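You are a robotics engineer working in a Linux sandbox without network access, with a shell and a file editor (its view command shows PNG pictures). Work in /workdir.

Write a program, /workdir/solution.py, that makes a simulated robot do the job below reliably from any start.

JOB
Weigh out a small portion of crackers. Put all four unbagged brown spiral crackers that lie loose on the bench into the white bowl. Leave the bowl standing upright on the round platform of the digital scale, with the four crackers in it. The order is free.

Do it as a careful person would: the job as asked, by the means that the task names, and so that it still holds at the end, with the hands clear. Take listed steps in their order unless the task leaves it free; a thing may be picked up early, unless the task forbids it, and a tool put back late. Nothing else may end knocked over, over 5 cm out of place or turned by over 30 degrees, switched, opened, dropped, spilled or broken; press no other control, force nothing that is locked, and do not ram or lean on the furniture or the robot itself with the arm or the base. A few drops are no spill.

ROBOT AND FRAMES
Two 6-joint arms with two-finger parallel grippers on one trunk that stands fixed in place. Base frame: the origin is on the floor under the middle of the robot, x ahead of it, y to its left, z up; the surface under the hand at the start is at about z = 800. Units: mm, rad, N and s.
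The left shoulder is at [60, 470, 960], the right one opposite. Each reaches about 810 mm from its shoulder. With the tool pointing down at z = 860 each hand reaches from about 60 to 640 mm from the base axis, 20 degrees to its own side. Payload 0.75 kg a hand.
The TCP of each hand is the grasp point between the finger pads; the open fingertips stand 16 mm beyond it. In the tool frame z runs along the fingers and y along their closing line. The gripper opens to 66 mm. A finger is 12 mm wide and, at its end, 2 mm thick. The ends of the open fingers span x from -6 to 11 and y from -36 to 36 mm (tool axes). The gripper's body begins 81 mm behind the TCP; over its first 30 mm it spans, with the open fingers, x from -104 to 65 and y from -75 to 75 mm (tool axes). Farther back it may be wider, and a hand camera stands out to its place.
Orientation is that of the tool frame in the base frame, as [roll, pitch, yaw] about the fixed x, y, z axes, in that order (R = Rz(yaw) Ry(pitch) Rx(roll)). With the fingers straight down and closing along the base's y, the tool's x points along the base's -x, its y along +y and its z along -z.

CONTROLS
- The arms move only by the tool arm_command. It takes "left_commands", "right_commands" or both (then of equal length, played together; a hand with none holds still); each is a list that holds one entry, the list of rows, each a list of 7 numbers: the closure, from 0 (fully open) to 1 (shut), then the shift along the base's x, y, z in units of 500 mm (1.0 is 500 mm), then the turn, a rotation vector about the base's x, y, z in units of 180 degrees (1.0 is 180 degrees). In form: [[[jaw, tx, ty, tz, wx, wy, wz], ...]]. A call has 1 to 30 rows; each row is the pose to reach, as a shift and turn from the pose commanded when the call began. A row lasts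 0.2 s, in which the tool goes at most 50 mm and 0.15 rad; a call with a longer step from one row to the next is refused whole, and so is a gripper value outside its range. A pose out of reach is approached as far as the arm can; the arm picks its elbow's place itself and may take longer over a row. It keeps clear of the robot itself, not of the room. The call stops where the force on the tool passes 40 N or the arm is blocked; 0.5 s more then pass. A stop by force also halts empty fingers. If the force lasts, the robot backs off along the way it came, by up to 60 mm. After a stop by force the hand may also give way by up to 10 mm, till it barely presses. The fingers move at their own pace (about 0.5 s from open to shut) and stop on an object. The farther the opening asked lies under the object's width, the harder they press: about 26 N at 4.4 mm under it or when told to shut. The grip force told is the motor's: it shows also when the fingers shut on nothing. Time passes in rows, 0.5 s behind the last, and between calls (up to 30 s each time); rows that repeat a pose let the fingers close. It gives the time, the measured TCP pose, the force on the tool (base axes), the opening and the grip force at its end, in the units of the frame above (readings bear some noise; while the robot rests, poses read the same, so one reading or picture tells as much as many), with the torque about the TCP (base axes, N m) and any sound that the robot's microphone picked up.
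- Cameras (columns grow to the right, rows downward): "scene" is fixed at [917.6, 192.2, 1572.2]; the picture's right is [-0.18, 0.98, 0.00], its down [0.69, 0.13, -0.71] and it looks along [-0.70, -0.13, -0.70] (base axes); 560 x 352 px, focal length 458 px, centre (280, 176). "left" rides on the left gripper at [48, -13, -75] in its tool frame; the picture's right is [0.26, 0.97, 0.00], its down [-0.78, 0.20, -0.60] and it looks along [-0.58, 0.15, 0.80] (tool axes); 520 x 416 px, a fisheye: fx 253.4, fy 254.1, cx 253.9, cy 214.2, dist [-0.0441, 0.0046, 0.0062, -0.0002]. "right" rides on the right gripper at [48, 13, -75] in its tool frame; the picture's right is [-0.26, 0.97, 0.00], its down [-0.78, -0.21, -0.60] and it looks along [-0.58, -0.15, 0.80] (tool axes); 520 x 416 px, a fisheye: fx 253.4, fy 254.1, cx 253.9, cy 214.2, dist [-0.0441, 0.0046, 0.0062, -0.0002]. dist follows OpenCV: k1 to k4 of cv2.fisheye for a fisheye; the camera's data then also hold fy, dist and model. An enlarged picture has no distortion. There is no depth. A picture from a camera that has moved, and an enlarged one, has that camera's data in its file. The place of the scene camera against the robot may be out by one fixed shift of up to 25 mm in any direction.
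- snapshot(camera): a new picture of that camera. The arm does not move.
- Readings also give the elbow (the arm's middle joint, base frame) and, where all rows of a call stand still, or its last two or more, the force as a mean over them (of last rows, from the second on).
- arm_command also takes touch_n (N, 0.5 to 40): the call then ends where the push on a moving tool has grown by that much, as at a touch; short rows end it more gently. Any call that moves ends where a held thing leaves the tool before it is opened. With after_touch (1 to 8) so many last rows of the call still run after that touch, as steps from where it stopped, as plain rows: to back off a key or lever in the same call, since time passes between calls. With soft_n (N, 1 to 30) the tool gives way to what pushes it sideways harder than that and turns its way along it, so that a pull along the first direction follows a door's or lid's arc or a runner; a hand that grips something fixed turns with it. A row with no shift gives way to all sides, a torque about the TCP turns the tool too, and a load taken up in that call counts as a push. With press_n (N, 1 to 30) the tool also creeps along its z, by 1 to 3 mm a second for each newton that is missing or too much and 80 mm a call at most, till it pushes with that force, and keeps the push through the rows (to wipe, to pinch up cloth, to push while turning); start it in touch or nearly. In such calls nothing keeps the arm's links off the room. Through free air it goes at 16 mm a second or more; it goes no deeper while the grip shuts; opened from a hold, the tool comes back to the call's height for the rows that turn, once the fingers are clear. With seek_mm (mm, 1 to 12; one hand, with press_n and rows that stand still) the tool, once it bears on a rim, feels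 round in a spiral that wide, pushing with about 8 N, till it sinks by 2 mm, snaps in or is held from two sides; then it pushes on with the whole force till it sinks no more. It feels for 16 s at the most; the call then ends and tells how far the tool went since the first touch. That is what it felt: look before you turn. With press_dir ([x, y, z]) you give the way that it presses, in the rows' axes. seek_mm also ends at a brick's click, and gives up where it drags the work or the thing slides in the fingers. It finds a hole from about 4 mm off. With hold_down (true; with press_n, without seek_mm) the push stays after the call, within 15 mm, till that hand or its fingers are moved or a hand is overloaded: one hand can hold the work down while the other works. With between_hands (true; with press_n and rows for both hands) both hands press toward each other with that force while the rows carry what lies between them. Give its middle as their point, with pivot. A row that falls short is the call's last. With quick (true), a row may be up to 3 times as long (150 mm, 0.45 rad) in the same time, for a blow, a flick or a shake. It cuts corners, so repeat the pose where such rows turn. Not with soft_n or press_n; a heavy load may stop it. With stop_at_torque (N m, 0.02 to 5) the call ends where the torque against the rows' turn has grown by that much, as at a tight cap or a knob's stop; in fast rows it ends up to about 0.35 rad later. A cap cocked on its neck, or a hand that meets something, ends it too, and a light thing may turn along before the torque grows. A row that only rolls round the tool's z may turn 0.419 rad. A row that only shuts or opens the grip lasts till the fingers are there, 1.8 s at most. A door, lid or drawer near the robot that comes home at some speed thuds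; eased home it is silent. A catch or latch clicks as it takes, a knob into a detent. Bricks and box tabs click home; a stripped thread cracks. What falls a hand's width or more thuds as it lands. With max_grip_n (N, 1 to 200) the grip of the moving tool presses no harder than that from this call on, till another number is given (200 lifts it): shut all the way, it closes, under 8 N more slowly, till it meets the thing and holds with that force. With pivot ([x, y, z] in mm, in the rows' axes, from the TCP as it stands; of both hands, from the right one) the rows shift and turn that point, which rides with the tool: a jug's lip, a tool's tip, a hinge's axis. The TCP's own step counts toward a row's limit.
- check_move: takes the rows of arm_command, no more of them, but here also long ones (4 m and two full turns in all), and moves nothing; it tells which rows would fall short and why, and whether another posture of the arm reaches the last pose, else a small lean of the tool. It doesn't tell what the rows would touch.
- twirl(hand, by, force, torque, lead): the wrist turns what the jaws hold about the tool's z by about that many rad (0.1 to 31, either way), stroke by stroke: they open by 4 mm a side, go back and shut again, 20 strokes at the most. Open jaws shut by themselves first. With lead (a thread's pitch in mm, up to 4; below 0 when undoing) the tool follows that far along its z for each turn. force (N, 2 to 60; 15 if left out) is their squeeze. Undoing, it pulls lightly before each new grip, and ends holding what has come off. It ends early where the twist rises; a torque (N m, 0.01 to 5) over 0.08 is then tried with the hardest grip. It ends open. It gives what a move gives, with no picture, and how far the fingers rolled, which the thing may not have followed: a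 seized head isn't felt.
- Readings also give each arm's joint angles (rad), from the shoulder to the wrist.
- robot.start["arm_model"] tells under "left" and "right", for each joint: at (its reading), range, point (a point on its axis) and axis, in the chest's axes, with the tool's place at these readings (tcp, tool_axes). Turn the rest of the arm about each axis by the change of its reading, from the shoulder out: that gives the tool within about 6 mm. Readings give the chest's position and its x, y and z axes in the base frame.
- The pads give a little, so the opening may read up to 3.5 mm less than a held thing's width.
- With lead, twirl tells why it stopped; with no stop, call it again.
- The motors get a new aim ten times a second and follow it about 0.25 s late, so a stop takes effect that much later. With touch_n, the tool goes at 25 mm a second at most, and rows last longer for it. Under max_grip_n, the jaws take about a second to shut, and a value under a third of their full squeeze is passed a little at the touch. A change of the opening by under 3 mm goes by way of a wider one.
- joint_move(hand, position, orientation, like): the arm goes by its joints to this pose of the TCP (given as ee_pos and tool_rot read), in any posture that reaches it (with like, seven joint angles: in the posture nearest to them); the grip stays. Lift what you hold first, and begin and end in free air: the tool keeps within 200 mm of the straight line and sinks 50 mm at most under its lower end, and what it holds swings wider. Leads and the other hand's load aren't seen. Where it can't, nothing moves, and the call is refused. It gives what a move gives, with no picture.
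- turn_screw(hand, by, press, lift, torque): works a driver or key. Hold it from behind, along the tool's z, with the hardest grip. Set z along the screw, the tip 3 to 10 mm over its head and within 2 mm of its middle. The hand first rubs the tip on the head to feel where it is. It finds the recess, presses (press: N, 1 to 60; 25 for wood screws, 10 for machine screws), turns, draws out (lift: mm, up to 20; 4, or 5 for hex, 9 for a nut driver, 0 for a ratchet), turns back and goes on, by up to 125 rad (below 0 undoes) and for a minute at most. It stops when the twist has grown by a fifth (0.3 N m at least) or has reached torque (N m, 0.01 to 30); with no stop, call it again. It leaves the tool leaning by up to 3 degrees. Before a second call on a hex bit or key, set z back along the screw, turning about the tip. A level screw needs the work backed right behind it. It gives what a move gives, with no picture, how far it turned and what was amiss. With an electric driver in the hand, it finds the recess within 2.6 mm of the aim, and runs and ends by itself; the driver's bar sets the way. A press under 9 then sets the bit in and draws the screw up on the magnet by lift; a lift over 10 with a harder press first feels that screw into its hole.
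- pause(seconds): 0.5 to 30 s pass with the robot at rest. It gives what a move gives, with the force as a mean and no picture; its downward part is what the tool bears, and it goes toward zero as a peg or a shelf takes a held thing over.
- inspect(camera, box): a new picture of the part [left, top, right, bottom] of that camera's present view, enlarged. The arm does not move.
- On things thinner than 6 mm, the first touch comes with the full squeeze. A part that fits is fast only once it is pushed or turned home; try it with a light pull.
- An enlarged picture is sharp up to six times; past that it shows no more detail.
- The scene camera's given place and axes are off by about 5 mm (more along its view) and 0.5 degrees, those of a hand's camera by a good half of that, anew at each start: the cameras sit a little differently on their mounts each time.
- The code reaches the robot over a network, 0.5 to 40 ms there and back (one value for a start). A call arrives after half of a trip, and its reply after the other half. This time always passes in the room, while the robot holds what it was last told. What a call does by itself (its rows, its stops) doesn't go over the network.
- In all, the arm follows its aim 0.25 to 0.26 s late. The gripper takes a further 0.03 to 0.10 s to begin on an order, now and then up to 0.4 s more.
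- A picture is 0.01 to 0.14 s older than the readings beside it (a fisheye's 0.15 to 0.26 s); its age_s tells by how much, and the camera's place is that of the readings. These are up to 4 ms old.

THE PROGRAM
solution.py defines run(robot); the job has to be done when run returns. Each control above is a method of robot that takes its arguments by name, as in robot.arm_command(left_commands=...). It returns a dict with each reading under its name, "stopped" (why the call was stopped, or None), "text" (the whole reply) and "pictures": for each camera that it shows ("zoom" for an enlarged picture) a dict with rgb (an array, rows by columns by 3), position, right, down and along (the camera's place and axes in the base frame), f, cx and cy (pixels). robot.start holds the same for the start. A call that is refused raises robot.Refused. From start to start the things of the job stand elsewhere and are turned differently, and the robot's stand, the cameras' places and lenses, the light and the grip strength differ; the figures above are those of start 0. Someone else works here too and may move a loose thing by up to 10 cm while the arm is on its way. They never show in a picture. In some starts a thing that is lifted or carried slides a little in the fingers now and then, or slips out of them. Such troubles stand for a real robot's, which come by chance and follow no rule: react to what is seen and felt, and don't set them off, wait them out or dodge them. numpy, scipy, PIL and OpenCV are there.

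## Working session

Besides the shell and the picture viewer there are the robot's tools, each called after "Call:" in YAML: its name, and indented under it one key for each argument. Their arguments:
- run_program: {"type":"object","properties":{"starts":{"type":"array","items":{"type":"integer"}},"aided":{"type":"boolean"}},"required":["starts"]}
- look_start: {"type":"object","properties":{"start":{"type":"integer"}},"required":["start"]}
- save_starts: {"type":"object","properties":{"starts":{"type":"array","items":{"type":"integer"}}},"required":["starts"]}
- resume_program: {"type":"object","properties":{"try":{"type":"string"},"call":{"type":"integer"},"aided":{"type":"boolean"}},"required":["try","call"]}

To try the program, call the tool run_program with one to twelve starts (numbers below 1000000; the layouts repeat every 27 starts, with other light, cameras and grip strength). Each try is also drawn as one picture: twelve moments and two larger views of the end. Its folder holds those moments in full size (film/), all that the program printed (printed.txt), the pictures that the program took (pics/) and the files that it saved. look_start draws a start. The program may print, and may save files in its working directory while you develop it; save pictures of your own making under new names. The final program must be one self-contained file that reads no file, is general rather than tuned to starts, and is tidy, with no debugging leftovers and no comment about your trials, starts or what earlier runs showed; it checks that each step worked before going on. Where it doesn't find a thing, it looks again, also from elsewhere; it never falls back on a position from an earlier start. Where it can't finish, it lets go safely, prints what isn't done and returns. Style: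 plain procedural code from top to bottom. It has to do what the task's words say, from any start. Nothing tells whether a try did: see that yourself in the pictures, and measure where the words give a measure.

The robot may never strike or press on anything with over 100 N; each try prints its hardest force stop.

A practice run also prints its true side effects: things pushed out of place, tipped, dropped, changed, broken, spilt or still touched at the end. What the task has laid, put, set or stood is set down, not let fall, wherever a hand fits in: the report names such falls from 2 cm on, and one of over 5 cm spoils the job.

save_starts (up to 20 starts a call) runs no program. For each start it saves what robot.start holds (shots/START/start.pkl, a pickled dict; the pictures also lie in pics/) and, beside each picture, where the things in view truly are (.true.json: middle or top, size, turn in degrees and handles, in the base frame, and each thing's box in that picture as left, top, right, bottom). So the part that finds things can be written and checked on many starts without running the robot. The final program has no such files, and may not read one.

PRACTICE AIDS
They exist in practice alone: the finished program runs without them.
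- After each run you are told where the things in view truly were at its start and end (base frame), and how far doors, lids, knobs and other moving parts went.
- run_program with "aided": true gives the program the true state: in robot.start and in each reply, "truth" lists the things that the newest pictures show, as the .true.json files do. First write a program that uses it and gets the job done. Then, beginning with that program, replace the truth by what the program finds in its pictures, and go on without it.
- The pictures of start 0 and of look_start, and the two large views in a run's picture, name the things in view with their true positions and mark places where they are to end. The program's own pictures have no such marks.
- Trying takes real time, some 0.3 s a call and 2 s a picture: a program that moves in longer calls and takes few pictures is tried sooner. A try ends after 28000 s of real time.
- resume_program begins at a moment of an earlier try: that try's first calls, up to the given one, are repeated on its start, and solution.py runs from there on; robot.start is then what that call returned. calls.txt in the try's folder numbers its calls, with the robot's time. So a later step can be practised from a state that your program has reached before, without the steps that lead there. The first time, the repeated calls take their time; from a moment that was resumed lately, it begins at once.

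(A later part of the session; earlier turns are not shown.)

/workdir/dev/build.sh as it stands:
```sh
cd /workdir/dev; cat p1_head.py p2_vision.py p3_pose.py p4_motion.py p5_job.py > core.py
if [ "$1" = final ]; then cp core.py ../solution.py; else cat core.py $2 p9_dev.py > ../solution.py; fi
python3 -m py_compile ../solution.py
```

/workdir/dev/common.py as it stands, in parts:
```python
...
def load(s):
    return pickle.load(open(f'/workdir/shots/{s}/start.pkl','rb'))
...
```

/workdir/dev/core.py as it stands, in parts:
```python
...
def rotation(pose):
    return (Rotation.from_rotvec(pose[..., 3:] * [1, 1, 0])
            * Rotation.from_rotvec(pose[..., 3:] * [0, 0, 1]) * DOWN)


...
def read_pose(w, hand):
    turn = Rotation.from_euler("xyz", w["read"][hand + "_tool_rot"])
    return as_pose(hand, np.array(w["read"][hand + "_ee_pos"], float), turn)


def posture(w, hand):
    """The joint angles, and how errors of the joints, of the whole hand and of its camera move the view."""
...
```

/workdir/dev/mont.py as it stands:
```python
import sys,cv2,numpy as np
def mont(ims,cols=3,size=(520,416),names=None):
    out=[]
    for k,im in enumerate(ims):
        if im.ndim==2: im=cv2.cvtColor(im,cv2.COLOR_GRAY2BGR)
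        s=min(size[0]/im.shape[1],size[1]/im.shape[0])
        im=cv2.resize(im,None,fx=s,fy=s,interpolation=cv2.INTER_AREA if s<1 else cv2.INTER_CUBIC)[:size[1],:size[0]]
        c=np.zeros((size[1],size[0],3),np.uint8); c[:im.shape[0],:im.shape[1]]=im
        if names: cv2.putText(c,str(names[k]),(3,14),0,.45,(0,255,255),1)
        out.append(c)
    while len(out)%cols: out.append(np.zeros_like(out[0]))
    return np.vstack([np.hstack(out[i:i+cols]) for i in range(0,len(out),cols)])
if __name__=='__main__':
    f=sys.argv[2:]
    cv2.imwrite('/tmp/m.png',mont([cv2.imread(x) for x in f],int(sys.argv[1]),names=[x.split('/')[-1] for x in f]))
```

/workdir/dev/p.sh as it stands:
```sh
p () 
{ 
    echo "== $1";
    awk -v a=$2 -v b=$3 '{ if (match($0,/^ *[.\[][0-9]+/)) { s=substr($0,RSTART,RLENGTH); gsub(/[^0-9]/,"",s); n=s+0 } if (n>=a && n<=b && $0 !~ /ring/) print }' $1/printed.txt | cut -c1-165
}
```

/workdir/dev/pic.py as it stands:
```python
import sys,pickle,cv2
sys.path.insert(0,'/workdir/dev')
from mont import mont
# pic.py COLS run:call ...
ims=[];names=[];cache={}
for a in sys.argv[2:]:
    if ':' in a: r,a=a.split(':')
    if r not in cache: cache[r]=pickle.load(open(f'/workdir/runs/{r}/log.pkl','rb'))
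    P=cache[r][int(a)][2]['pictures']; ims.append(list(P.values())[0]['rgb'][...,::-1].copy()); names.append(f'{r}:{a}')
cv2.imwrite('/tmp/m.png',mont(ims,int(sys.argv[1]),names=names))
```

```bash
cd /workdir/runs; . ../dev/p.sh; p 011_start4 20 42; p 011_start4 208 247
```

```text
== 011_start4
  [20] look right err [3.3 0.  0.8] [ 4.9  1.8 -1. ] links 78 6
   things bowl [339.7 -53.9 800. ] plat [479.4 170.  836. ] loose [ 392.7 -175.8  802.5] [ 474.7 -104.9  802.5] [ 316.8 -244.3  802.5] [451.6 412.2 802.5] [707.3 370
   cracker (array([ 392.7, -175.8,  802.5]), 1785)
   grasp [ 393.2 -175.   816.8] [  3.4   8.5 -21.5] 1.6
    .21 r true [ 405.7 -181.2  902.5] [  3.4   7.4 -21.2] lag [-0.8 -0.9  6.2] [ 0.  -1.   0.6] F [2.  1.7 5.1] gap 65.9 0.1
    .22 r true [ 402.1 -178.5  870.8] [  3.4   8.2 -22. ] lag [-0.1 -1.2  6. ] [ 0.1 -1.2  0.2] F [3.5 1.9 5.4] gap 65.9 0.0
  [23] look right err [ 3.5 -0.2  0.1] [ 5.1  1.2 -1.2] links 56 7
   cracker (array([ 394.2, -175.4,  802.5]), 1945)
    .24 r true [ 397.9 -176.8  843.1] [  3.4   8.8 -22. ] lag [-0.7 -1.9  7.8] [ 0.2 -0.9 -0.2] F [4.  2.5 5.2] gap 65.9 0.1
  [25] look right err [ 3.4 -0.4 -0.1] [ 5.3  1.6 -1.8] links 93 9
   cracker (array([ 394.6, -175.4,  802.5]), 2009)
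[25 t=31.4] touch_down right [ 395.  -174.6  816.8    0.1    0.1   -0.4]
    .26 r true [ 395.3 -174.4  828.3] [  3.2   8.6 -21.8] lag [-0.4 -1.7  5.4] [ 0.1 -0.8 -0.4] F [-4.1 -4.5  2. ] gap 65.9 0.0
    .27 r true [ 396.  -174.   825.5] [  3.3   8.4 -21.4] lag [ 0.5 -1.1  7.2] [ 0.  -1.  -0.2] F [4.1 2.3 5.9] gap 65.9 0.1
    .28 r true [ 395.7 -174.4  823.7] [  3.3   8.4 -21.4] lag [ 0.2 -1.5  6.9] [ 0.  -1.  -0.2] F [3.9 3.  5.7] gap 65.9 0.0
    .29 r true [ 395.1 -174.6  821.3] [  3.1   8.6 -21.4] lag [-0.4 -1.7  6. ] [-0.1 -0.8 -0.2] F [-1.1 -1.3  4.8] gap 65.9 0.0
    .30 r true [ 395.6 -174.1  820.2] [  3.3   8.4 -21.3] lag [ 0.1 -1.2  6.4] [ 0.1 -1.  -0.1] F [4.1 2.5 5.4] gap 65.9 0.1
    .31 r true [ 395.6 -174.3  818.8] [  3.3   8.3 -21.3] lag [ 0.1 -1.4  6.5] [ 0.1 -1.  -0.1] F [3.6 2.8 5.3] gap 65.9 0.1
    .32 r true [ 395.4 -174.2  818. ] [  3.4   8.4 -21.4] lag [-0.1 -1.3  7.2] [ 0.1 -1.  -0.2] F [3.4 2.5 5.5] gap 65.9 0.0
    .33 r true [ 395.4 -174.3  816. ] [  3.3   8.4 -21.4] lag [-0.1 -1.4  6.7] [ 0.  -1.  -0.2] F [3.3 2.4 5.5] gap 65.9 0.0
    .34 r true [ 394.9 -174.8  814.2] [  3.3   8.4 -21.4] lag [-0.7 -1.9  6.4] [ 0.  -1.  -0.2] F [3.5 2.9 5.4] gap 65.9 0.0
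    .35 r true [ 394.7 -174.9  814. ] [  3.3   8.4 -21.4] lag [-0.8 -2.   7.7] [ 0.  -1.  -0.2] F [4.4 2.6 9.8] gap 65.9 0.0
    .36 r true [ 394.7 -174.9  814. ] [  3.3   8.4 -21.4] lag [-0.8 -2.   6.4] [ 0.  -1.  -0.2] F [4.1 3.  9.2] gap 65.9 0.0
    .37 r true [ 394.3 -176.8  813.9] [  3.1   8.6 -21.5] lag [-1.2 -3.9  6.3] [-0.1 -0.8 -0.3] F [ 4.2  1.4 10.9] gap 58.6 5.7
    .38 r true [ 389.3 -179.2  817.6] [  2.   10.4 -21.4] lag [ -6.1  -6.4 -12. ] [-1.3  1.  -0.3] F [-1.9 -2.3 -7.1] gap 45.9 0.0
    .39 r true [ 392.9 -175.8  835.4] [  3.1   8.8 -21.5] lag [ -7.5  -5.3 -12.8] [-1.4  1.2 -0.3] F [-2.8 -1.9 -8.4] gap 27.8 0.1
[39 t=53.1] lay_in_bowl right -0.16
   release right [342.  -52.8 827.8] [-4.2  8.1 27.4] 0.4
    .40 r true [ 394.7 -174.2  891.4] [  3.    8.9 -21.3] lag [ -5.6  -3.8 -14.3] [-1.6  1.2 -0.3] F [ 1.  -1.3 -8.1] gap 0.0 23.1
    .41 r true [354.5 -47.4 907.5] [-2.4  7.4 27.6] lag [-1.9 -3.8  0.8] [ 0.4  0.  -0.6] F [-15.4 -21.7  -3.3] gap 0.0 22.9
Setback: the cracker isn't held across its width
[41 t=57.6] recover
[41 t=57.6] let_go right 22
    .42 r true [354.5 -47.4 907.5] [-2.6  7.5 27.7] lag [-1.9 -3.8  0.8] [ 0.2  0.2 -0.5] F [-15.  -21.7  -3.8] gap 21.9 0.0
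== 011_start4
  [208] look left err [ 2.7 -4.8 -0.1] [ 3.3 -0.1  3.1] links 182 0
   things bowl [481.7 175.2 836. ] plat [489.4 168.7 836. ] loose [466.2 417.8 802.5] []
   brown 2380
   option [466.2 417.8 802.5] [481.7 175.2 836. ] 3.7 left
   option [466.2 417.8 802.5] [481.7 175.2 836. ] 3.7 left
[208 t=332.0] pick_cracker left [466.2 417.8 802.5]
    .209 l true [466.1 422.3 970.9] [  1.2   5.3 -66.4] lag [-0.8 -1.8 -5.6] [-0.7  3.   0.1] F [17.6 -2.7  1.4] gap 65.9 0.1
  [210] look left err [ 4.  -2.2 -2.3] [4.2 6.  2.7] links 137 2
   things bowl [481.7 175.2 836. ] plat [489.4 168.7 836. ] loose [459.7 416.  802.5] [1743]
   cracker (array([459.7, 416. , 802.5]), 1743)
   grasp [459.  416.2 816. ] [-0.   0.  66.8] 0.5
    .211 l true [456.6 417.4 903.6] [-0.4  0.4 50.5] lag [-2.   2.7 -0.9] [-0.   0.3 -0. ] F [11.6 -0.6  0.2] gap 65.9 0.1
    .212 l true [456.4 415.5 897.6] [-0.3 -0.4 65.4] lag [-1.3  2.   2.3] [ 0.2 -0.1  0.1] F [7.  0.6 2.2] gap 65.9 0.0
    .213 l true [459.8 415.7 876.7] [-0.1 -0.8 66.7] lag [-0.6  2.   7.9] [ 0.3 -0.9  0.3] F [1.7 0.9 6.5] gap 65.9 0.0
  [214] look left err [ 1.8 -3.6 -4.1] [3.4 0.3 2.5] links 55 2
   cracker (array([459.1, 414.7, 802.5]), 1834)
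    .215 l true [459.6 414.6 842.3] [-0.2 -0.3 66.4] lag [0.1 2.3 8.9] [ 0.2 -1.1  0.3] F [2.6 0.  5.8] gap 65.9 0.0
  [216] look left err [ 1.4 -3.8 -4.5] [ 4.5 -1.1  3.2] links 87 3
   cracker (array([459.6, 414.7, 802.5]), 1857)
[216 t=346.0] touch_down left [458.9 415.  816.   -0.    0.    1.2]
    .217 l true [458.8 414.2 829.6] [-0.1  0.1 66.3] lag [-0.2  1.7  8.4] [ 0.1 -1.  -0.1] F [-1.3  0.4  3.6] gap 65.9 0.1
    .218 l true [457.7 414.2 821.1] [-0.2  0.2 66.8] lag [-1.6  1.   6.5] [-0.  -0.9  0. ] F [1.9 0.5 5.6] gap 65.9 0.1
    .219 l true [458.2 413.9 820.2] [-0.1  0.  66.8] lag [-1.   0.9  7.1] [ 0.1 -1.   0. ] F [ 1.3 -0.1  6.2] gap 65.9 0.0
    .220 l true [458.5 413.9 820. ] [-0.2 -0.1 66.8] lag [-0.7  0.9  8.4] [ 0.  -1.1  0.1] F [-0.1  0.5  9.6] gap 65.3 0.0
    .221 l true [458.6 413.9 819.9] [-0.2 -0.1 66.8] lag [-0.6  0.9  9.8] [ 0.  -1.1  0.1] F [-2.4  0.8 11.8] gap 65.1 0.1
    .222 l true [458.7 413.9 819.9] [-0.2 -0.2 66.8] lag [-0.5  0.9 11.3] [-0.  -1.2  0.1] F [-3.5  0.7 13.7] gap 65.1 0.1
    .223 l true [458.7 414.  819.9] [-0.2 -0.1 66.8] lag [-0.6  1.   6.5] [ 0.  -1.1  0.1] F [-5.6  0.8  8.7] gap 65.3 0.0
    .224 l true [459.2 413.8 819.8] [ 0.1 -0.2 66.6] lag [-0.2  0.9  6.3] [ 0.3 -1.2 -0.2] F [-1.4  0.1  5.6] gap 38.9 5.4
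    .225 l true [450.9 416.7 824.7] [ 0.7  2.4 67. ] lag [ -8.5   2.8 -10.5] [0.6 1.5 0.1] F [ -0.5   0.  -10. ] gap 29.2 0.1
    .226 l true [459.7 413.9 842.8] [ 0.  -0.1 66.8] lag [-7.6  3.1 -9.8] [0.6 1.5 0.1] F [ 4.   0.1 -7.5] gap 11.1 0.0
Setback: the cracker isn't held across its width
[226 t=363.1] recover
[226 t=363.1] let_go left 22
    .227 l true [460.3 413.4 843.6] [ 0.1 -0.3 66.9] lag [-7.1  2.6 -9.1] [0.7 1.4 0.2] F [-0.8  0.4 -8.2] gap 33.2 0.1
    .228 l true [456.  419.  933.1] [ 1.5  1.2 68.2] lag [-3.3  3.1 -9.8] [0.5 1.4 0.1] F [ 0.5  0.2 -9.7] gap 33.2 0.0
    .229 l true [456.8 418.7 934.8] [ 1.5  1.2 68.2] lag [-2.4  2.9 -8.1] [0.5 1.4 0.1] F [ 0.8  0.2 -7.8] gap 65.9 0.0
    .230 l true [ 458.8  416.6 1004.2] [ 0.6  3.4 -6.3] lag [ -0.3   0.9 -11.3] [-0.9  2.3  0.2] F [ 1.2 -2.1 -7.7] gap 65.9 0.1
      TRUTH [('spiral', [442, 419, 803], 0)]
  [231] look left err [ 4.  -2.4 -1.5] [2.8 4.3 1.8] links 205 4
   things bowl [481.7 175.2 836. ] plat [489.4 168.7 836. ] loose [448.6 416.9 802.5] [711.2 375.2 802.5] [712.5 329.3 802.5] [1674, 658, 656]
   option [448.6 416.9 802.5] [481.7 175.2 836. ] 3.3 left
   option [448.6 416.9 802.5] [481.7 175.2 836. ] 3.3 left
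[231 t=371.6] pick_cracker left [448.6 416.9 802.5]
    .232 l true [450.  417.6 972.9] [-1.   2.  -8.3] lag [ 1.6  0.4 -5.6] [-0.8  1.9  0.2] F [18.  -1.9  2.1] gap 65.9 0.1
  [233] look left err [ 4.  -2.1 -2.1] [3.4 4.3 2.4] links 296 5
   things bowl [481.7 175.2 836. ] plat [489.4 168.7 836. ] loose [448.6 417.5 802.5] [710.2 362.8 802.5] [714.5 326.7 802.5] [1690, 544, 413]
   cracker (array([448.6, 417.5, 802.5]), 1690)
   grasp [449.5 416.1 816. ] [-0.   0.  32.4] 0.3
    .234 l true [448.2 417.2 903.4] [-1.9 -1.4 30.9] lag [-0.7  2.8  7. ] [-0.5 -0.9  0.1] F [1.7 0.3 6.8] gap 65.9 0.1
    .235 l true [449.3 414.8 870.1] [-0.3  0.1 32. ] lag [-1.4  2.1  5.9] [-0.7 -0.6  0. ] F [-1.8  1.6  5.4] gap 65.9 0.0
  [236] look left err [ 2.1 -3.1 -3.6] [4.2 1.8 2.3] links 131 4
   cracker (array([448.8, 417.3, 802.5]), 1713)
    .237 l true [450.3 415.7 842.8] [-0.4 -0.4 32.1] lag [-1.   2.7  7.4] [-0.7 -1.   0. ] F [2.4 0.2 6.2] gap 65.9 0.1
  [238] look left err [ 2.  -3.3 -3.7] [4.8 0.2 2.6] links 113 5
   cracker (array([448.9, 416.7, 802.5]), 1730)
[238 t=380.6] touch_down left [449.8 415.3 816.   -0.    0.    0.6]
    .239 l true [449.5 414.7 831.1] [ 0.1 -0.1 32.3] lag [-1.4  2.4  8.6] [-0.5 -1.  -0. ] F [0.1 0.2 5.7] gap 65.9 0.1
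    .240 l true [449.7 414.3 823.2] [ 0.1 -0.  32.2] lag [-1.4  1.5  8.8] [-0.4 -1.  -0.2] F [ 3.7 -0.8  6. ] gap 65.9 0.0
    .241 l true [450.2 414.4 821.4] [ 0. -0. 32.] lag [-0.9  1.7  8.5] [-0.4 -1.  -0.3] F [ 1.8 -0.6  6.1] gap 65.9 0.0
    .242 l true [450.2 414.3 819.9] [ 0.   0.1 32. ] lag [-0.9  1.7  8.5] [-0.4 -0.9 -0.3] F [ 1.3 -0.3  6. ] gap 65.9 0.1
    .243 l true [449.8 414.2 819.1] [ 0. -0. 32.] lag [-1.3  1.6  9.2] [-0.4 -1.  -0.3] F [ 2.8 -0.   9.3] gap 65.6 0.0
    .244 l true [450.  414.2 819. ] [-0.  -0.1 32. ] lag [-1.1  1.6 10.5] [-0.5 -1.2 -0.3] F [ 2.4  0.3 12.6] gap 65.6 0.1
    .245 l true [450.  414.1 819. ] [-0.  -0.1 32. ] lag [-1.1  1.5  8.6] [-0.5 -1.2 -0.3] F [-5.4  1.4  8.9] gap 65.6 0.1
    .246 l true [450.2 412.7 817.8] [-0.2 -0.1 32.1] lag [-0.9  0.1  7.4] [-0.6 -1.1 -0.2] F [-1.  -0.7  4.9] gap 0.0 26.0
Setback: the cracker isn't held across its width
[246 t=394.4] recover
[246 t=394.4] let_go left 22
    .247 l true [446.9 418.5 818.1] [ 0.3  0.8 32.2] lag [-4.3  5.6  7.7] [-0.2 -0.2 -0.1] F [-6.7  3.5 12. ] gap 20.5 0.1
```

```bash
cd /workdir/runs; . ../dev/p.sh; p 011_start4 247 270; cat ../dev/ds.py; cd ../dev; python3 pic.py 3 011_start4:216 238 259; grep -n -m3 -A12 '"spiral cracker"' ../shots/0/pics/*scene*.true.json | head -60
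```

```text
== 011_start4
    .247 l true [446.9 418.5 818.1] [ 0.3  0.8 32.2] lag [-4.3  5.6  7.7] [-0.2 -0.2 -0.1] F [-6.7  3.5 12. ] gap 20.5 0.1
    .248 l true [443.  421.  907.8] [ 1.1  2.6 33. ] lag [ -4.8   0.3 -10. ] [-0.2  1.7 -0.2] F [ 1.1 -1.7 -8.7] gap 21.9 0.0
    .249 l true [443.5 421.1 909.6] [ 1.   2.3 33.3] lag [-4.3  0.4 -8.3] [-0.3  1.4  0.1] F [ 4.3 -1.1 -7.1] gap 65.9 0.0
    .250 l true [ 448.3  415.4 1006.6] [ 0.7  1.5 50.3] lag [-0.7  1.9 -9.5] [0.1 1.3 0.2] F [ 1.4  0.6 -8.5] gap 65.9 0.1
      TRUTH [('spiral', [489, 416, 803], 0)]
  [251] look left err [ 4.  -2.5 -1.9] [3.7 3.1 2.4] links 140 0
   things bowl [481.7 175.2 836. ] plat [489.4 168.7 836. ] loose [492.8 416.4 802.5] [710.2 362.8 802.5] [714.5 326.7 802.5] [1637]
   option [492.8 416.4 802.5] [481.7 175.2 836. ] 3.4 left
   option [492.8 416.4 802.5] [481.7 175.2 836. ] 3.4 left
[251 t=401.1] pick_cracker left [492.8 416.4 802.5]
    .252 l true [486.7 414.4 979.6] [-0.1  0.1 50.3] lag [-6.1 -0.8  1. ] [-0.1 -0.1  0.3] F [-14.8   0.   -2.4] gap 65.9 0.1
  [253] look left err [ 4.3 -2.4 -1.9] [3.7 2.4 3.7] links 169 1
   things bowl [481.7 175.2 836. ] plat [489.4 168.7 836. ] loose [494.  417.  802.5] [710.2 362.8 802.5] [714.5 326.7 802.5] [1626]
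   cracker (array([494. , 417. , 802.5]), 1626)
   grasp [494.4 418.2 816. ] [  0.    0.  -18.4] 0.0
    .254 l true [495.  419.1 902.7] [ -1.2   0.6 -19.2] lag [-0.9  1.3  7. ] [-1.1  0.   0.3] F [ 0.1 -0.3  5.6] gap 65.9 0.1
    .255 l true [494.5 418.4 872.5] [ -0.4  -0.1 -19. ] lag [-1.1  2.3  8.4] [-1.3 -0.   0.1] F [2.4 0.3 5.4] gap 65.9 0.1
  [256] look left err [ 4.7 -1.3 -3.8] [3.  2.5 4.1] links 182 0
   cracker (array([491.2, 418.7, 802.5]), 1683)
    .257 l true [491.4 415.9 840.3] [ -0.1   0.1 -19.2] lag [-1.4 -0.8  7.8] [-1.2  0.  -0.2] F [ 2.5 -1.6  6.1] gap 65.9 0.0
  [258] look left err [ 3.8 -0.8 -4. ] [-2.5  0.9  2.7] links 192 1
   cracker (array([485.3, 417. , 802.5]), 1672)
[258 t=410.6] touch_down left [485.7 418.2 816.    0.    0.   -0.3]
    .259 l true [486.  418.5 829.6] [ -0.3  -0.1 -18.7] lag [-1.  -0.2  7.3] [-1.3 -0.1 -0.4] F [2.1 0.  4.8] gap 65.9 0.1
    .260 l true [484.6 419.8 822.3] [  0.1   0.5 -18.1] lag [-2.3  1.5  6.5] [-1.2  0.5 -0. ] F [-3.9  0.7  5.4] gap 65.9 0.0
    .261 l true [484.5 419.9 821. ] [  0.1   0.5 -18. ] lag [-2.4  1.6  6.7] [-1.2  0.5  0.1] F [-4.5  0.8  4.9] gap 65.9 0.0
    .262 l true [485.4 419.6 820.8] [  0.1   0.3 -18. ] lag [-1.5  1.4  8. ] [-1.2  0.2  0.1] F [0.7 0.6 5.8] gap 65.9 0.0
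    .263 l true [485.  419.6 818.6] [  0.1   0.4 -18.1] lag [-1.9  1.4  7.3] [-1.2  0.3  0.1] F [-1.2  0.2  5.2] gap 65.9 0.0
    .264 l true [485.3 419.7 818.1] [  0.2   0.3 -18.1] lag [-1.6  1.5  8.3] [-1.1  0.3  0.1] F [-1.7  0.7  8.7] gap 65.9 0.1
    .265 l true [485.5 419.7 818.1] [  0.2   0.3 -18.3] lag [-1.4  1.5  9.8] [-1.1  0.2 -0.2] F [-1.9  0.2 11.7] gap 65.9 0.1
    .266 l true [485.5 419.7 818.1] [  0.2   0.3 -18.3] lag [-1.4  1.5  6.5] [-1.1  0.2 -0.2] F [-5.7  1.6  9.2] gap 65.9 0.1
    .267 l true [483.7 411.8 817.7] [ -0.4   0.4 -18.5] lag [-3.  -6.4  6.2] [-1.7  0.4 -0.3] F [ 0.8 -2.8 10.7] gap 40.5 6.0
    .268 l true [477.7 420.5 820.9] [  0.6   2.4 -18. ] lag [ -9.3   1.6 -13.1] [-0.9  2.4  0. ] F [-0.4 -0.6 -9.3] gap 40.2 5.2
    .269 l true [484.4 414.1 841.8] [ -0.4   0.5 -18. ] lag [ -8.5   3.9 -11.4] [-0.9  2.5  0.3] F [-1.2  0.7 -9.8] gap 40.2 5.1
[269 t=426.0] lay_in_bowl left -0.0
   release left [482.9 174.7 865.9] [  1.6   4.3 -20.6] 0.2
    .270 l true [490.7 352.1 858.7] [ -0.2  -1.6 -18.3] lag [-4.2  4.3  5.3] [-1.   0.4  0.4] F [-14.7   4.5   0.2] gap 40.2 5.2
import pickle,re,sys,glob,os,numpy as np,core as C
def looks(r):
    """(call, corrected pic, truth, read) of all pictures of a run"""
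    L=pickle.load(open(f'{r}/log.pkl','rb')); txt=open(f'{r}/printed.txt').read()
    errs={int(m[1]):np.r_[np.radians(np.array(m[3].split(),float)),np.array(m[4].split(),float)] for m in re.finditer(r'\[(\d+)\] look (\w+) err \[(.*?)\] \[(.*?)\]',txt)}
    read=None
    for n,(k,a,R) in enumerate(L):
        if k!='snapshot': read=R; continue
        hand=a['camera']; pic=R['pictures'][hand]; w={'read':read}
        if hand!='scene':
            if n not in errs: continue
            pic=C.corrected(dict(pic,as_read=pic,tcp=C.read_pose(w,hand)[:3],clear=C.clear_of_fingers(w,hand,pic)),errs[n])
        yield n,hand,pic,R.get('truth'),read
def runs(args): return sorted(sum([glob.glob(f'/workdir/runs/{a}*') for a in args],[]))
1:{"time_s": 0.0, "things": [{"name": "spiral cracker", "centre": [474.0, -95.0, 802.0], "size": [57.0, 41.0, 5.0], "yaw": -157.0, "tilt": 0, "foot_top_z": [800.0, 805.0], "box": [162, 266, 184, 291]}, {"name": "weighing bowl", "centre": [335.0, 4.0, 828.0], "size": [136.0, 136.0, 57.0], "yaw": 20.0, "tilt": 0, "foot_top_z": [800.0, 857.0], "box": [204, 190, 270, 247]}, {"name": "spiral cracker", "centre": [287.0, -144.0, 803.0], "size": [58.0, 37.0, 5.0], "yaw": 173.0, "tilt": 0, "foot_top_z": [800.0, 805.0], "box": [170, 196, 190, 214]}, {"name": "spiral cracker", "centre": [334.0, -285.0, 803.0], "size": [55.0, 44.0, 5.0], "yaw": -28.0, "tilt": 0, "foot_top_z": [800.0, 805.0], "box": [101, 202, 125, 220]}, {"name": "spiral cracker", "centre": [412.0, 405.0, 803.0], "size": [58.0, 40.0, 6.0], "yaw": -31.0, "tilt": 0, "foot_top_z": [800.0, 806.0], "box": [420, 278, 444, 302]}, {"name": "round scale platform", "centre": [480.0, 170.0, 831.0], "size": [117.0, 117.0, 9.0], "yaw": -90.0, "tilt": 0, "foot_top_z": [827.0, 836.0], "box": [274, 266, 339, 324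]}, {"name": "power key", "centre": [380.0, 151.0, 826.0], "handles": [[380.0, 151.0, 828.0]], "moves": "slides", "axis": [0.0, 0.0, -1.0], "now": -0.0, "shut_open": [0.0, 2.0], "box": [299, 246, 309, 254]}, {"name": "tare key", "centre": [380.0, 128.0, 826.0], "handles": [[380.0, 128.0, 828.0]], "moves": "slides", "axis": [0.0, 0.0, -1.0], "now": -0.0, "shut_open": [0.0, 2.0], "box": [288, 244, 297, 253]}, {"name": "digital scale", "centre": [450.0, 170.0, 814.0], "size": [124.0, 190.0, 29.0], "yaw": -90.0, "tilt": 0, "foot_top_z": [800.0, 829.0], "box": [271, 239, 345, 336]}, {"name": "label bowl", "centre": [672.0, 243.0, 822.0], "size": [117.0, 117.0, 44.0], "yaw": -90.0, "tilt": 0, "foot_top_z": [800.0, 844.0]}, {"name": "snack label", "centre": [676.0, 241.0, 810.0], "size": [32.0, 32.0, 0.0], "yaw": -112.0, "tilt": 0, "foot_top_z": [810.0, 810.0]}, {"name": "see-through lid", "centre": [563.0, -291.0, 806.0], "size": [161.0, 161.0, 13.0], "yaw": -42.0, "tilt": 0, "foot_top_z": [800.0, 813.0], "box": [6, 259, 106, 348]}]}Traceback (most recent call last):
  File "/workdir/dev/pic.py", line 9, in <module>
    P=cache[r][int(a)][2]['pictures']; ims.append(list(P.values())[0]['rgb'][...,::-1].copy()); names.append(f'{r}:{a}')
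                                                  ~~~~~~~~~~~~~~~~^^^
IndexError: list index out of range
```

```bash
cd /workdir/dev; python3 pic.py 3 011_start4:216 238 258 011_start2:24 47 011_start6:24
```

```text
Traceback (most recent call last):
  File "/workdir/dev/pic.py", line 9, in <module>
    P=cache[r][int(a)][2]['pictures']; ims.append(list(P.values())[0]['rgb'][...,::-1].copy()); names.append(f'{r}:{a}')
                                                  ~~~~~~~~~~~~~~~~^^^
IndexError: list index out of range
```

View /tmp/m.png

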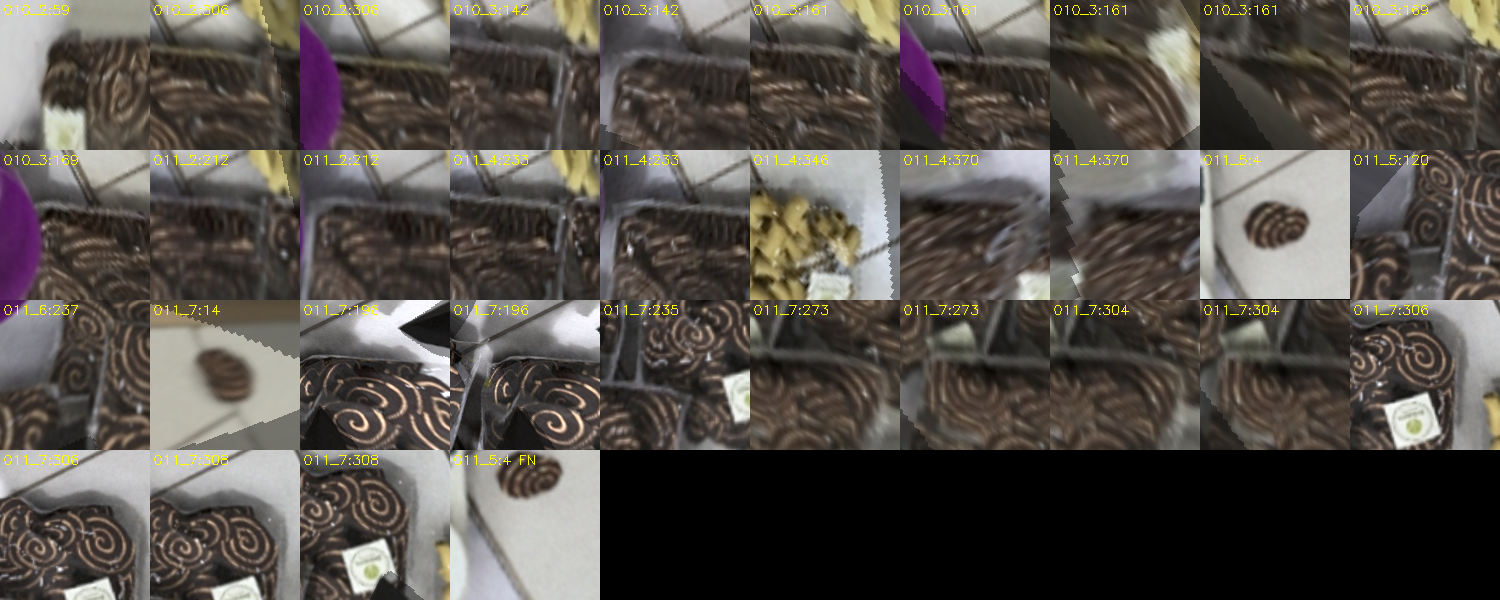

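```bash
cd /workdir/dev; python3 pic.py 3 011_start4:216 238 258 011_start2:24 47 011_start4:25
```

```text
(no output)
```

View /tmp/m.png

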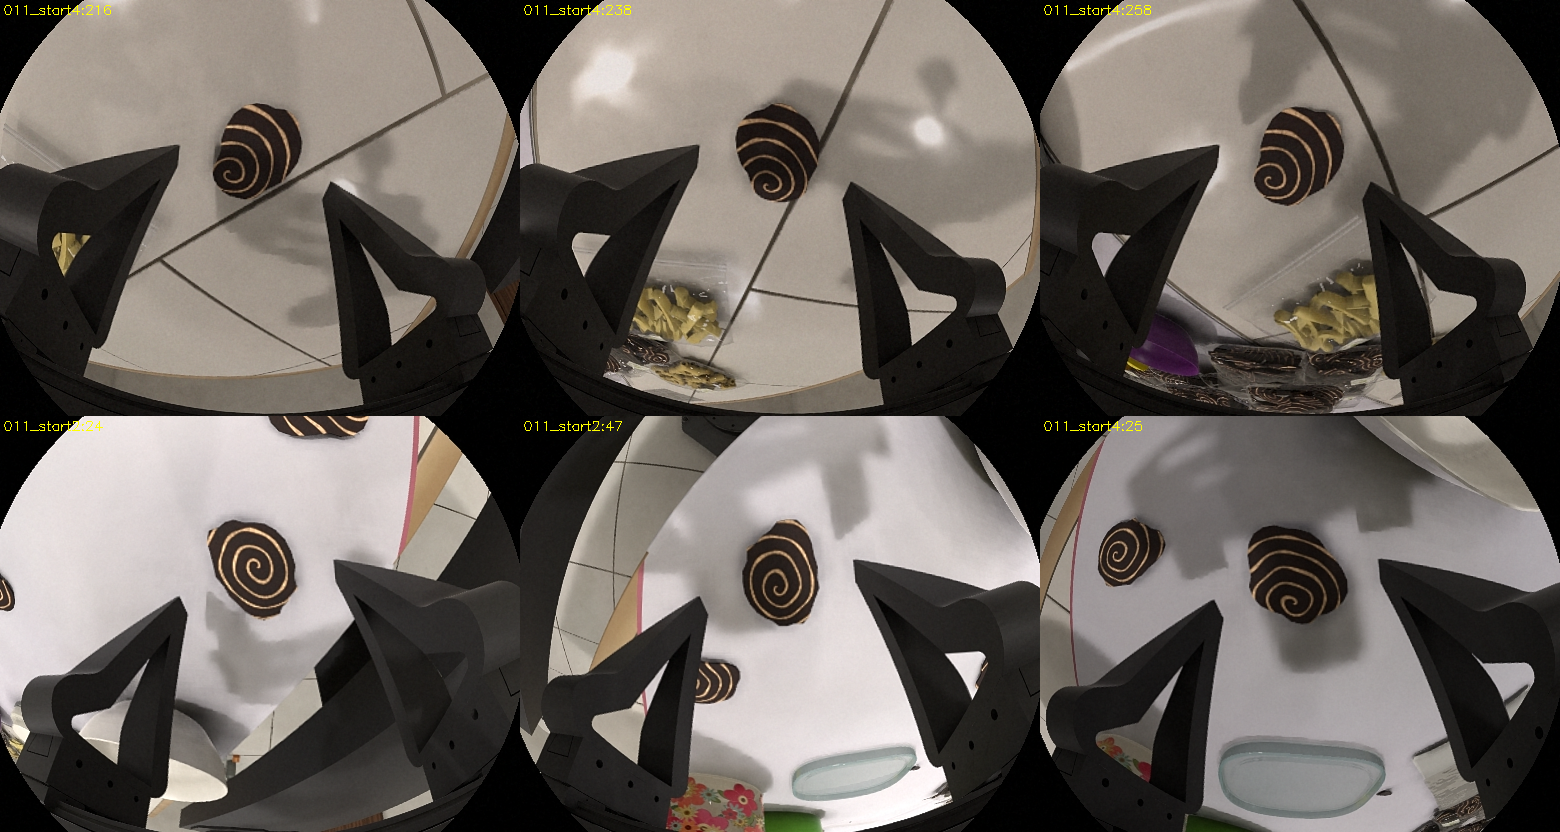

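```bash
cd /workdir/dev; sh build.sh; cat > t_lag.py <<'E'
import pickle,sys,numpy as np,core as C,glob
from scipy.spatial.transform import Rotation as Ro
np.set_printoptions(suppress=True,precision=2,linewidth=200)
class R0: pass
rows=[]
for r in sorted(sum([glob.glob(f'/workdir/runs/{a}*') for a in sys.argv[1:]],[])):
    L=pickle.load(open(r+'/log.pkl','rb')); rob=R0(); rob.start=L[0][2]
    w={'robot':rob,'read':rob.start,'looks':0}
    aim={h:(C.read_pose(w,h)[:3],C.rotation(C.read_pose(w,h))) for h in C.SIDE}
    D={h:[] for h in C.SIDE}
    for k,a,R in L[1:]:
        if k!='arm_command': continue
        h='left' if 'left_commands' in a else 'right'
        q0=np.array(w['read'][h+'_joint angles']); w['read']=R; q=np.array(R[h+'_joint angles'])
        row=np.array(a[h+'_commands'][0][-1]); p=C.read_pose(w,h)
        if R['stopped']: aim[h]=(p[:3],C.rotation(p)); continue
        aim[h]=(aim[h][0]+row[1:4]*500,Ro.from_rotvec(row[4:]*np.pi)*aim[h][1])
        J=C.posture(w,h)['effects'][:,:6]
        lead=np.linalg.solve(J,np.r_[(aim[h][1]*C.rotation(p).inv()).as_rotvec(),aim[h][0]-p[:3]])
        dq=np.delete(q-q0,2)
        if R[h+'_finger_gap']>20 and p[2]>835: D[h].append(np.r_[lead,dq])
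    for h in D:
        d=np.degrees(np.array(D[h]))
        up=np.array([np.median(d[d[:,6+j]>1,j]) for j in range(6)]); dn=np.array([np.median(d[d[:,6+j]<-1,j]) for j in range(6)])
        sd=np.array([np.std(d[d[:,6+j]>1,j]) for j in range(6)])
        print(r[-10:],h[0],'half',(up-dn)/2,'bias',(up+dn)/2,'sd',sd)
print(rob.start['arm_model']['left'])
E
python3 t_lag.py 011 010
```

```text
010_start0 l half [-0.08  0.91  0.45 -0.05  0.15 -0.02] bias [ 0.18 -0.31 -0.37 -0.17 -0.02  0.25] sd [0.15 0.32 0.43 0.3  0.35 0.39]
010_start0 r half [0.14 1.2  0.2  0.13 0.08 0.23] bias [ 0.33 -0.72  0.51 -0.66 -0.61  0.37] sd [0.14 0.97 0.78 0.26 1.1  0.36]
010_start1 l half [ 0.01  0.94  0.51  0.11  0.1  -0.04] bias [ 0.33  0.06 -0.42 -0.68  0.02 -0.07] sd [0.23 0.45 0.72 0.57 0.47 0.26]
010_start1 r half [ 0.1   1.35  0.48 -0.24 -0.01 -0.03] bias [ 0.38 -0.14 -0.89 -0.8   0.24  0.4 ] sd [0.16 0.35 0.94 0.2  0.64 0.39]
010_start2 l half [0.18 0.84 0.64 0.73 0.46 0.03] bias [ 0.21 -0.46 -0.08 -0.24 -0.37 -0.02] sd [0.1  0.32 0.64 0.   0.75 0.36]
010_start2 r half [0.17 1.23 0.21 0.11 0.43 0.16] bias [ 0.29 -1.47  1.25 -0.72 -1.28  0.18] sd [0.18 0.6  0.63 0.25 0.94 0.55]
010_start3 l half [ 0.01  1.28  1.1  -0.08  0.4   0.38] bias [ 0.62  0.57 -0.63 -1.3  -0.01  0.95] sd [0.24 0.46 1.03 0.07 0.88 0.3 ]
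010_start3 r half [ 0.02  1.11  0.43 -0.02  0.26  0.22] bias [ 0.24 -0.26 -0.66 -0.58 -0.02  0.19] sd [0.23 0.32 0.45 0.55 0.34 0.55]
011_start0 l half [-0.14  0.95  0.33 -0.32  0.09  0.08] bias [ 0.15 -0.04 -0.57 -0.29  0.16 -0.04] sd [0.24 0.42 0.69 0.5  0.63 0.64]
011_start0 r half [-0.17  1.42  0.27  0.38 -0.01  0.3 ] bias [ 0.73  0.29 -0.81 -2.12 -0.23  0.62] sd [0.38 0.88 1.55 0.7  1.98 0.64]
011_start2 l half [0.19 0.86 0.46 0.36 0.06 0.23] bias [ 0.45 -0.43  0.02 -0.8  -0.59  0.35] sd [0.02 0.38 0.63 0.43 0.57 0.35]
011_start2 r half [ 0.03  1.22  0.3  -0.41  0.1   0.2 ] bias [-0.27 -0.88  0.58  0.36 -0.61 -0.21] sd [0.32 1.03 1.45 0.93 1.02 0.56]
011_start4 l half [ 0.18  1.18  0.49 -0.01 -0.15 -0.01] bias [ 0.52 -0.36  0.06 -0.97 -0.47  0.31] sd [0.27 0.93 1.05 0.43 1.18 0.46]
011_start4 r half [ 0.12  1.    0.33  0.45 -0.12  0.11] bias [ 0.25 -0.15 -0.11 -0.16 -0.19  0.31] sd [0.4  0.72 1.02 0.76 0.82 0.57]
011_start5 l half [ 0.18  1.02  0.21  0.11 -0.13  0.04] bias [ 0.5  -0.39  0.73 -1.12 -1.    0.29] sd [0.36 0.78 0.98 0.6  1.22 0.3 ]
011_start5 r half [ 0.03  0.88  0.25  0.07 -0.11  0.03] bias [ 0.41 -0.26 -0.22 -0.8  -0.35  0.54] sd [0.24 0.55 0.83 0.4  0.91 0.4 ]
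011_start6 l half [ 0.14  0.9   0.37  0.16 -0.27  0.09] bias [ 0.49 -0.34  0.04 -0.77 -0.45  0.44] sd [0.33 0.88 0.9  0.57 1.11 0.57]
011_start6 r half [ 0.09  0.81  0.54 -0.   -0.04  0.08] bias [ 0.43 -0.35  0.28 -1.04 -0.63  0.28] sd [0.25 0.72 0.82 0.44 0.91 0.51]
011_start7 l half [ 0.05  1.04  0.38 -0.46 -0.29  0.06] bias [ 0.44 -0.43  0.54 -0.53 -0.84  0.32] sd [0.3  0.94 1.2  0.64 1.3  0.54]
011_start7 r half [-0.01  1.03  0.54  0.07 -0.05  0.11] bias [ 0.35 -0.03 -0.62 -0.7   0.21  0.38] sd [0.28 0.57 0.68 0.19 0.72 0.35]
{'at': [0.93689, 0.45588, 0.0, 0.98786, 0.0007, 1.71356, 0.9348], 'range': [[-3.05433, 3.05433], [-1.81514, 1.22173], [0.0, 0.0], [0.03491, 3.10669], [-3.05433, 3.05433], [-1.8326, 2.19911], [-3.05433, 3.05433]], 'point': [[60.0, 470.0, -48.0], [60.0, 470.0, 0.0], [60.0, 470.0, 0.0], [169.9, 320.5, 243.1], [287.4, 160.7, 268.5], [346.2, 80.7, 281.1], [345.1, 82.0, 176.4]], 'axis': [[0.0, 0.0, -1.0], [0.8057, 0.5923, 0.0], [0.0, 0.0, 0.0], [0.8057, 0.5923, 0.0], [-0.5876, 0.7992, -0.1267], [0.8057, 0.5923, -0.0007], [0.0098, -0.0122, 0.9999]], 'slides': [False, False, False, False, False, False, False], 'tcp': [344.3, 83.2, 81.4], 'tool_axes': [[-1.0, 0.0013, 0.0091], [0.0014, 0.9999, 0.0122], [-0.009, 0.0122, -0.9999]]}
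```

```bash
cd /workdir/dev; cat > t_tau.py <<'E'
import pickle,sys,numpy as np,core as C,glob
from scipy.spatial.transform import Rotation as Ro
np.set_printoptions(suppress=True,precision=2,linewidth=200,floatmode='fixed',sign=' ')
class R0: pass
def series(r):
    L=pickle.load(open('/workdir/runs/'+r+'/log.pkl','rb')); rob=R0(); rob.start=L[0][2]
    w={'robot':rob,'read':rob.start,'looks':0}
    aim={h:(C.read_pose(w,h)[:3],C.rotation(C.read_pose(w,h))) for h in C.SIDE}
    for n,(k,a,R) in enumerate(L):
        if k!='arm_command': continue
        h='left' if 'left_commands' in a else 'right'
        q0=np.array(w['read'][h+'_joint angles']); w['read']=R; q=np.array(R[h+'_joint angles'])
        row=np.array(a[h+'_commands'][0][-1]); p=C.read_pose(w,h)
        if R['stopped']: aim[h]=(p[:3],C.rotation(p)); continue
        aim[h]=(aim[h][0]+row[1:4]*500,Ro.from_rotvec(row[4:]*np.pi)*aim[h][1])
        J=C.posture(w,h)['effects'][:,:6]
        lead=np.linalg.solve(J,np.r_[(aim[h][1]*C.rotation(p).inv()).as_rotvec(),aim[h][0]-p[:3]])
        tau=J.T@np.r_[R.get(h+'_mean torque',R[h+'_ft_torque']),np.array(R.get(h+'_mean force',R[h+'_wrist_force']))/1000]
        yield n,h,p,np.degrees(lead),np.degrees(np.delete(q-q0,2)),tau,R
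if __name__=='__main__':
  for n,h,p,lead,dq,tau,R in series(sys.argv[1]):
    if int(sys.argv[2])<=n<=int(sys.argv[3]): print(n,f'{p[2]:.1f}','lead',lead[:5],'dq',dq[:5],'tau',tau[:5],R[h+'_finger_gap'])
E
python3 t_tau.py 011_start4 215 229; python3 t_tau.py 011_start2 23 35;  python3 t_tau.py 011_start4 259 269
```

```text
215 840.9 lead [ 0.18  1.60 -0.54  0.35  0.02] dq [ 0.74  4.58  0.63 -1.43 -3.50] tau [-0.19 -2.26 -1.96  0.09 -0.09] 65.9
217 827.9 lead [ 0.12  1.58 -0.64  0.27  0.07] dq [ 0.06  1.49  0.52 -0.40 -1.49] tau [-0.04 -1.20 -0.24 -0.07  0.36] 65.9
218 819.4 lead [ 0.07  1.48 -0.97  0.11  0.37] dq [ 0.00  0.80  0.57  0.00 -1.32] tau [-0.28 -2.04 -1.51 -0.11  0.14] 65.9
219 818.5 lead [ 0.02  1.54 -0.91  0.21  0.40] dq [ 0.00  0.23  0.00  0.00 -0.29] tau [-0.04 -2.38 -1.58  0.15  0.11] 65.9
220 818.3 lead [ 0.04  1.71 -0.89  0.19  0.31] dq [ 0.00  0.00  0.00  0.00 -0.11] tau [-0.15 -3.62 -1.87  0.09  0.34] 65.3
221 818.2 lead [ 0.04  1.86 -0.82  0.20  0.09] dq [ 0.00  0.00  0.00  0.00  0.00] tau [-0.13 -4.18 -1.49  0.07  0.77] 65.1
222 818.2 lead [ 0.05  2.08 -0.84  0.17 -0.01] dq [ 0.00  0.00  0.00  0.00 -0.11] tau [-0.04 -4.88 -1.57  0.16  0.94] 65.1
223 818.2 lead [ 0.05  1.47 -0.94  0.18  0.60] dq [ 0.00  0.00  0.00  0.00  0.11] tau [ 0.10 -3.33 -0.37  0.01  0.56] 65.3
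224 818.0 lead [-0.10  1.41 -0.88  0.54  0.66] dq [ 0.23  0.11 -0.11 -0.29  0.00] tau [ 0.06 -2.16 -0.83 -0.05  0.20] 38.9
225 823.3 lead [ 0.02 -0.81 -1.29  0.54  0.55] dq [-0.11 -0.52 -0.40 -0.17  3.50] tau [-0.03  3.57  1.93  0.04 -0.51] 29.2
226 841.2 lead [ 0.08 -0.75 -1.11  0.53  0.27] dq [ 0.00 -2.01 -0.86  0.40  0.29] tau [-0.35  2.60  0.33 -0.03 -0.81] 11.1
227 841.9 lead [-0.02 -0.68 -1.06  0.62  0.28] dq [ 0.11 -0.11 -0.11 -0.11  0.11] tau [-0.17  3.00  1.83 -0.03 -0.33] 33.2
228 932.1 lead [ 0.24 -0.92 -0.73  0.32  0.19] dq [-0.23 -7.68 -7.39 -0.63 16.50] tau [-0.12  3.46  2.05 -0.07 -0.62] 33.2
229 933.8 lead [ 0.22 -0.96 -0.32  0.33 -0.18] dq [ 0.00  0.00 -0.29  0.00  0.29] tau [-0.13  2.82  1.59 -0.01 -0.53] 65.9
23 838.6 lead [ 0.31  0.32  0.85 -0.73 -2.29] dq [ 0.00  3.32  2.12  0.00 -5.56] tau [-0.18 -2.18 -1.88  0.02 -0.01] 65.9
25 829.4 lead [ 0.41  0.39  0.91 -0.86 -2.67] dq [-0.34  1.03  0.57  0.00 -1.43] tau [ 0.03 -2.01 -1.10  0.12  0.33] 65.9
26 821.5 lead [ 0.58  0.38  0.89 -1.00 -2.60] dq [-0.06  0.86  0.52  0.00 -1.66] tau [-0.24 -2.40 -2.27  0.09 -0.25] 65.9
27 820.5 lead [ 0.55  0.50  0.82 -0.98 -2.53] dq [ 0.00  0.00  0.11  0.00 -0.23] tau [-0.25 -2.02 -1.63  0.07 -0.00] 65.9
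28 818.5 lead [ 0.56  0.41  0.84 -0.99 -2.47] dq [ 0.00  0.29  0.00  0.00 -0.40] tau [-0.09 -2.21 -1.91  0.11 -0.08] 65.9
29 817.8 lead [ 0.58  0.52  0.87 -0.98 -2.60] dq [ 0.00  0.11  0.00  0.00 -0.11] tau [-0.04 -3.17 -1.96  0.13  0.44] 65.9
30 817.8 lead [ 0.59  0.70  0.94 -0.97 -2.85] dq [ 0.00  0.00  0.00  0.00  0.00] tau [-0.50 -4.57 -2.15 -0.14  0.98] 65.9
31 817.8 lead [ 0.59  0.43  0.82 -0.99 -2.46] dq [ 0.00  0.00  0.06  0.00  0.00] tau [-0.38 -4.51 -3.82 -0.04 -0.23] 65.9
32 817.3 lead [ 0.38  0.56  0.42 -0.74 -2.90] dq [ 0.17 -0.11  0.34 -0.29  0.52] tau [-0.21 -3.76 -0.94  0.01  1.10] 50.9
33 825.1 lead [ 0.44 -1.59  0.18 -0.91 -2.13] dq [ 0.00 -0.74 -0.63  0.11  2.92] tau [ 0.14  3.42  2.27  0.01 -0.23] 34.7
34 839.6 lead [ 0.43 -1.55  0.04 -0.91 -1.87] dq [ 0.00 -1.95 -0.29 -0.11  0.69] tau [-0.17  2.89  1.02 -0.06 -0.73] 16.6
35 840.1 lead [ 0.42 -1.50  0.08 -0.90 -1.96] dq [ 0.00 -0.06 -0.11  0.00  0.11] tau [-0.11  2.92  1.31 -0.01 -0.66] 38.7
259 828.6 lead [ 0.58  1.01 -0.15 -1.58 -0.79] dq [-0.23  0.52  1.09 -0.63 -2.23] tau [-0.13 -1.96 -1.57  0.14 -0.03] 65.9
260 821.2 lead [ 0.74  0.87 -0.08 -1.42 -1.25] dq [ 0.11  0.80  0.34 -0.40 -0.46] tau [-0.11 -1.46  0.51  0.02  1.11] 65.9
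261 819.9 lead [ 0.75  0.89 -0.06 -1.40 -1.33] dq [ 0.00  0.17  0.00  0.00 -0.11] tau [-0.10 -1.05  0.98  0.01  1.33] 65.9
262 819.7 lead [ 0.76  1.04 -0.04 -1.47 -1.24] dq [ 0.00  0.00  0.00  0.00 -0.29] tau [-0.26 -2.17 -1.21  0.01  0.28] 65.9
263 817.5 lead [ 0.74  0.97 -0.07 -1.45 -1.24] dq [ 0.00  0.29  0.00  0.00 -0.23] tau [-0.02 -1.68 -0.38  0.06  0.66] 65.9
264 817.0 lead [ 0.71  1.05  0.03 -1.31 -1.39] dq [ 0.00  0.00  0.00  0.00 -0.11] tau [-0.17 -2.95 -0.87  0.11  0.89] 65.9
265 817.0 lead [ 0.72  1.24  0.04 -1.32 -1.51] dq [ 0.00  0.00  0.00  0.00 -0.06] tau [ 0.18 -4.16 -1.44  0.16  1.03] 65.9
266 817.0 lead [ 0.72  0.87 -0.07 -1.35 -1.02] dq [ 0.00  0.00  0.00  0.00  0.00] tau [-0.28 -3.20 -0.05 -0.00  1.09] 65.9
267 816.7 lead [-0.09  0.90 -0.23 -2.07 -0.95] dq [ 0.80  0.00  0.17  0.74 -0.11] tau [ 1.19 -4.14 -2.34  0.85  0.46] 40.5
268 819.9 lead [ 0.61 -1.33 -0.88 -1.27 -0.18] dq [-0.80 -0.29 -0.17 -0.92  2.58] tau [ 0.21  3.57  1.87  0.09 -0.42] 40.2
269 840.8 lead [ 0.93 -1.15 -0.72 -1.30 -0.66] dq [ 0.52 -2.18 -1.15  0.80  1.32] tau [-0.26  3.98  2.51 -0.29 -0.17] 40.2
```

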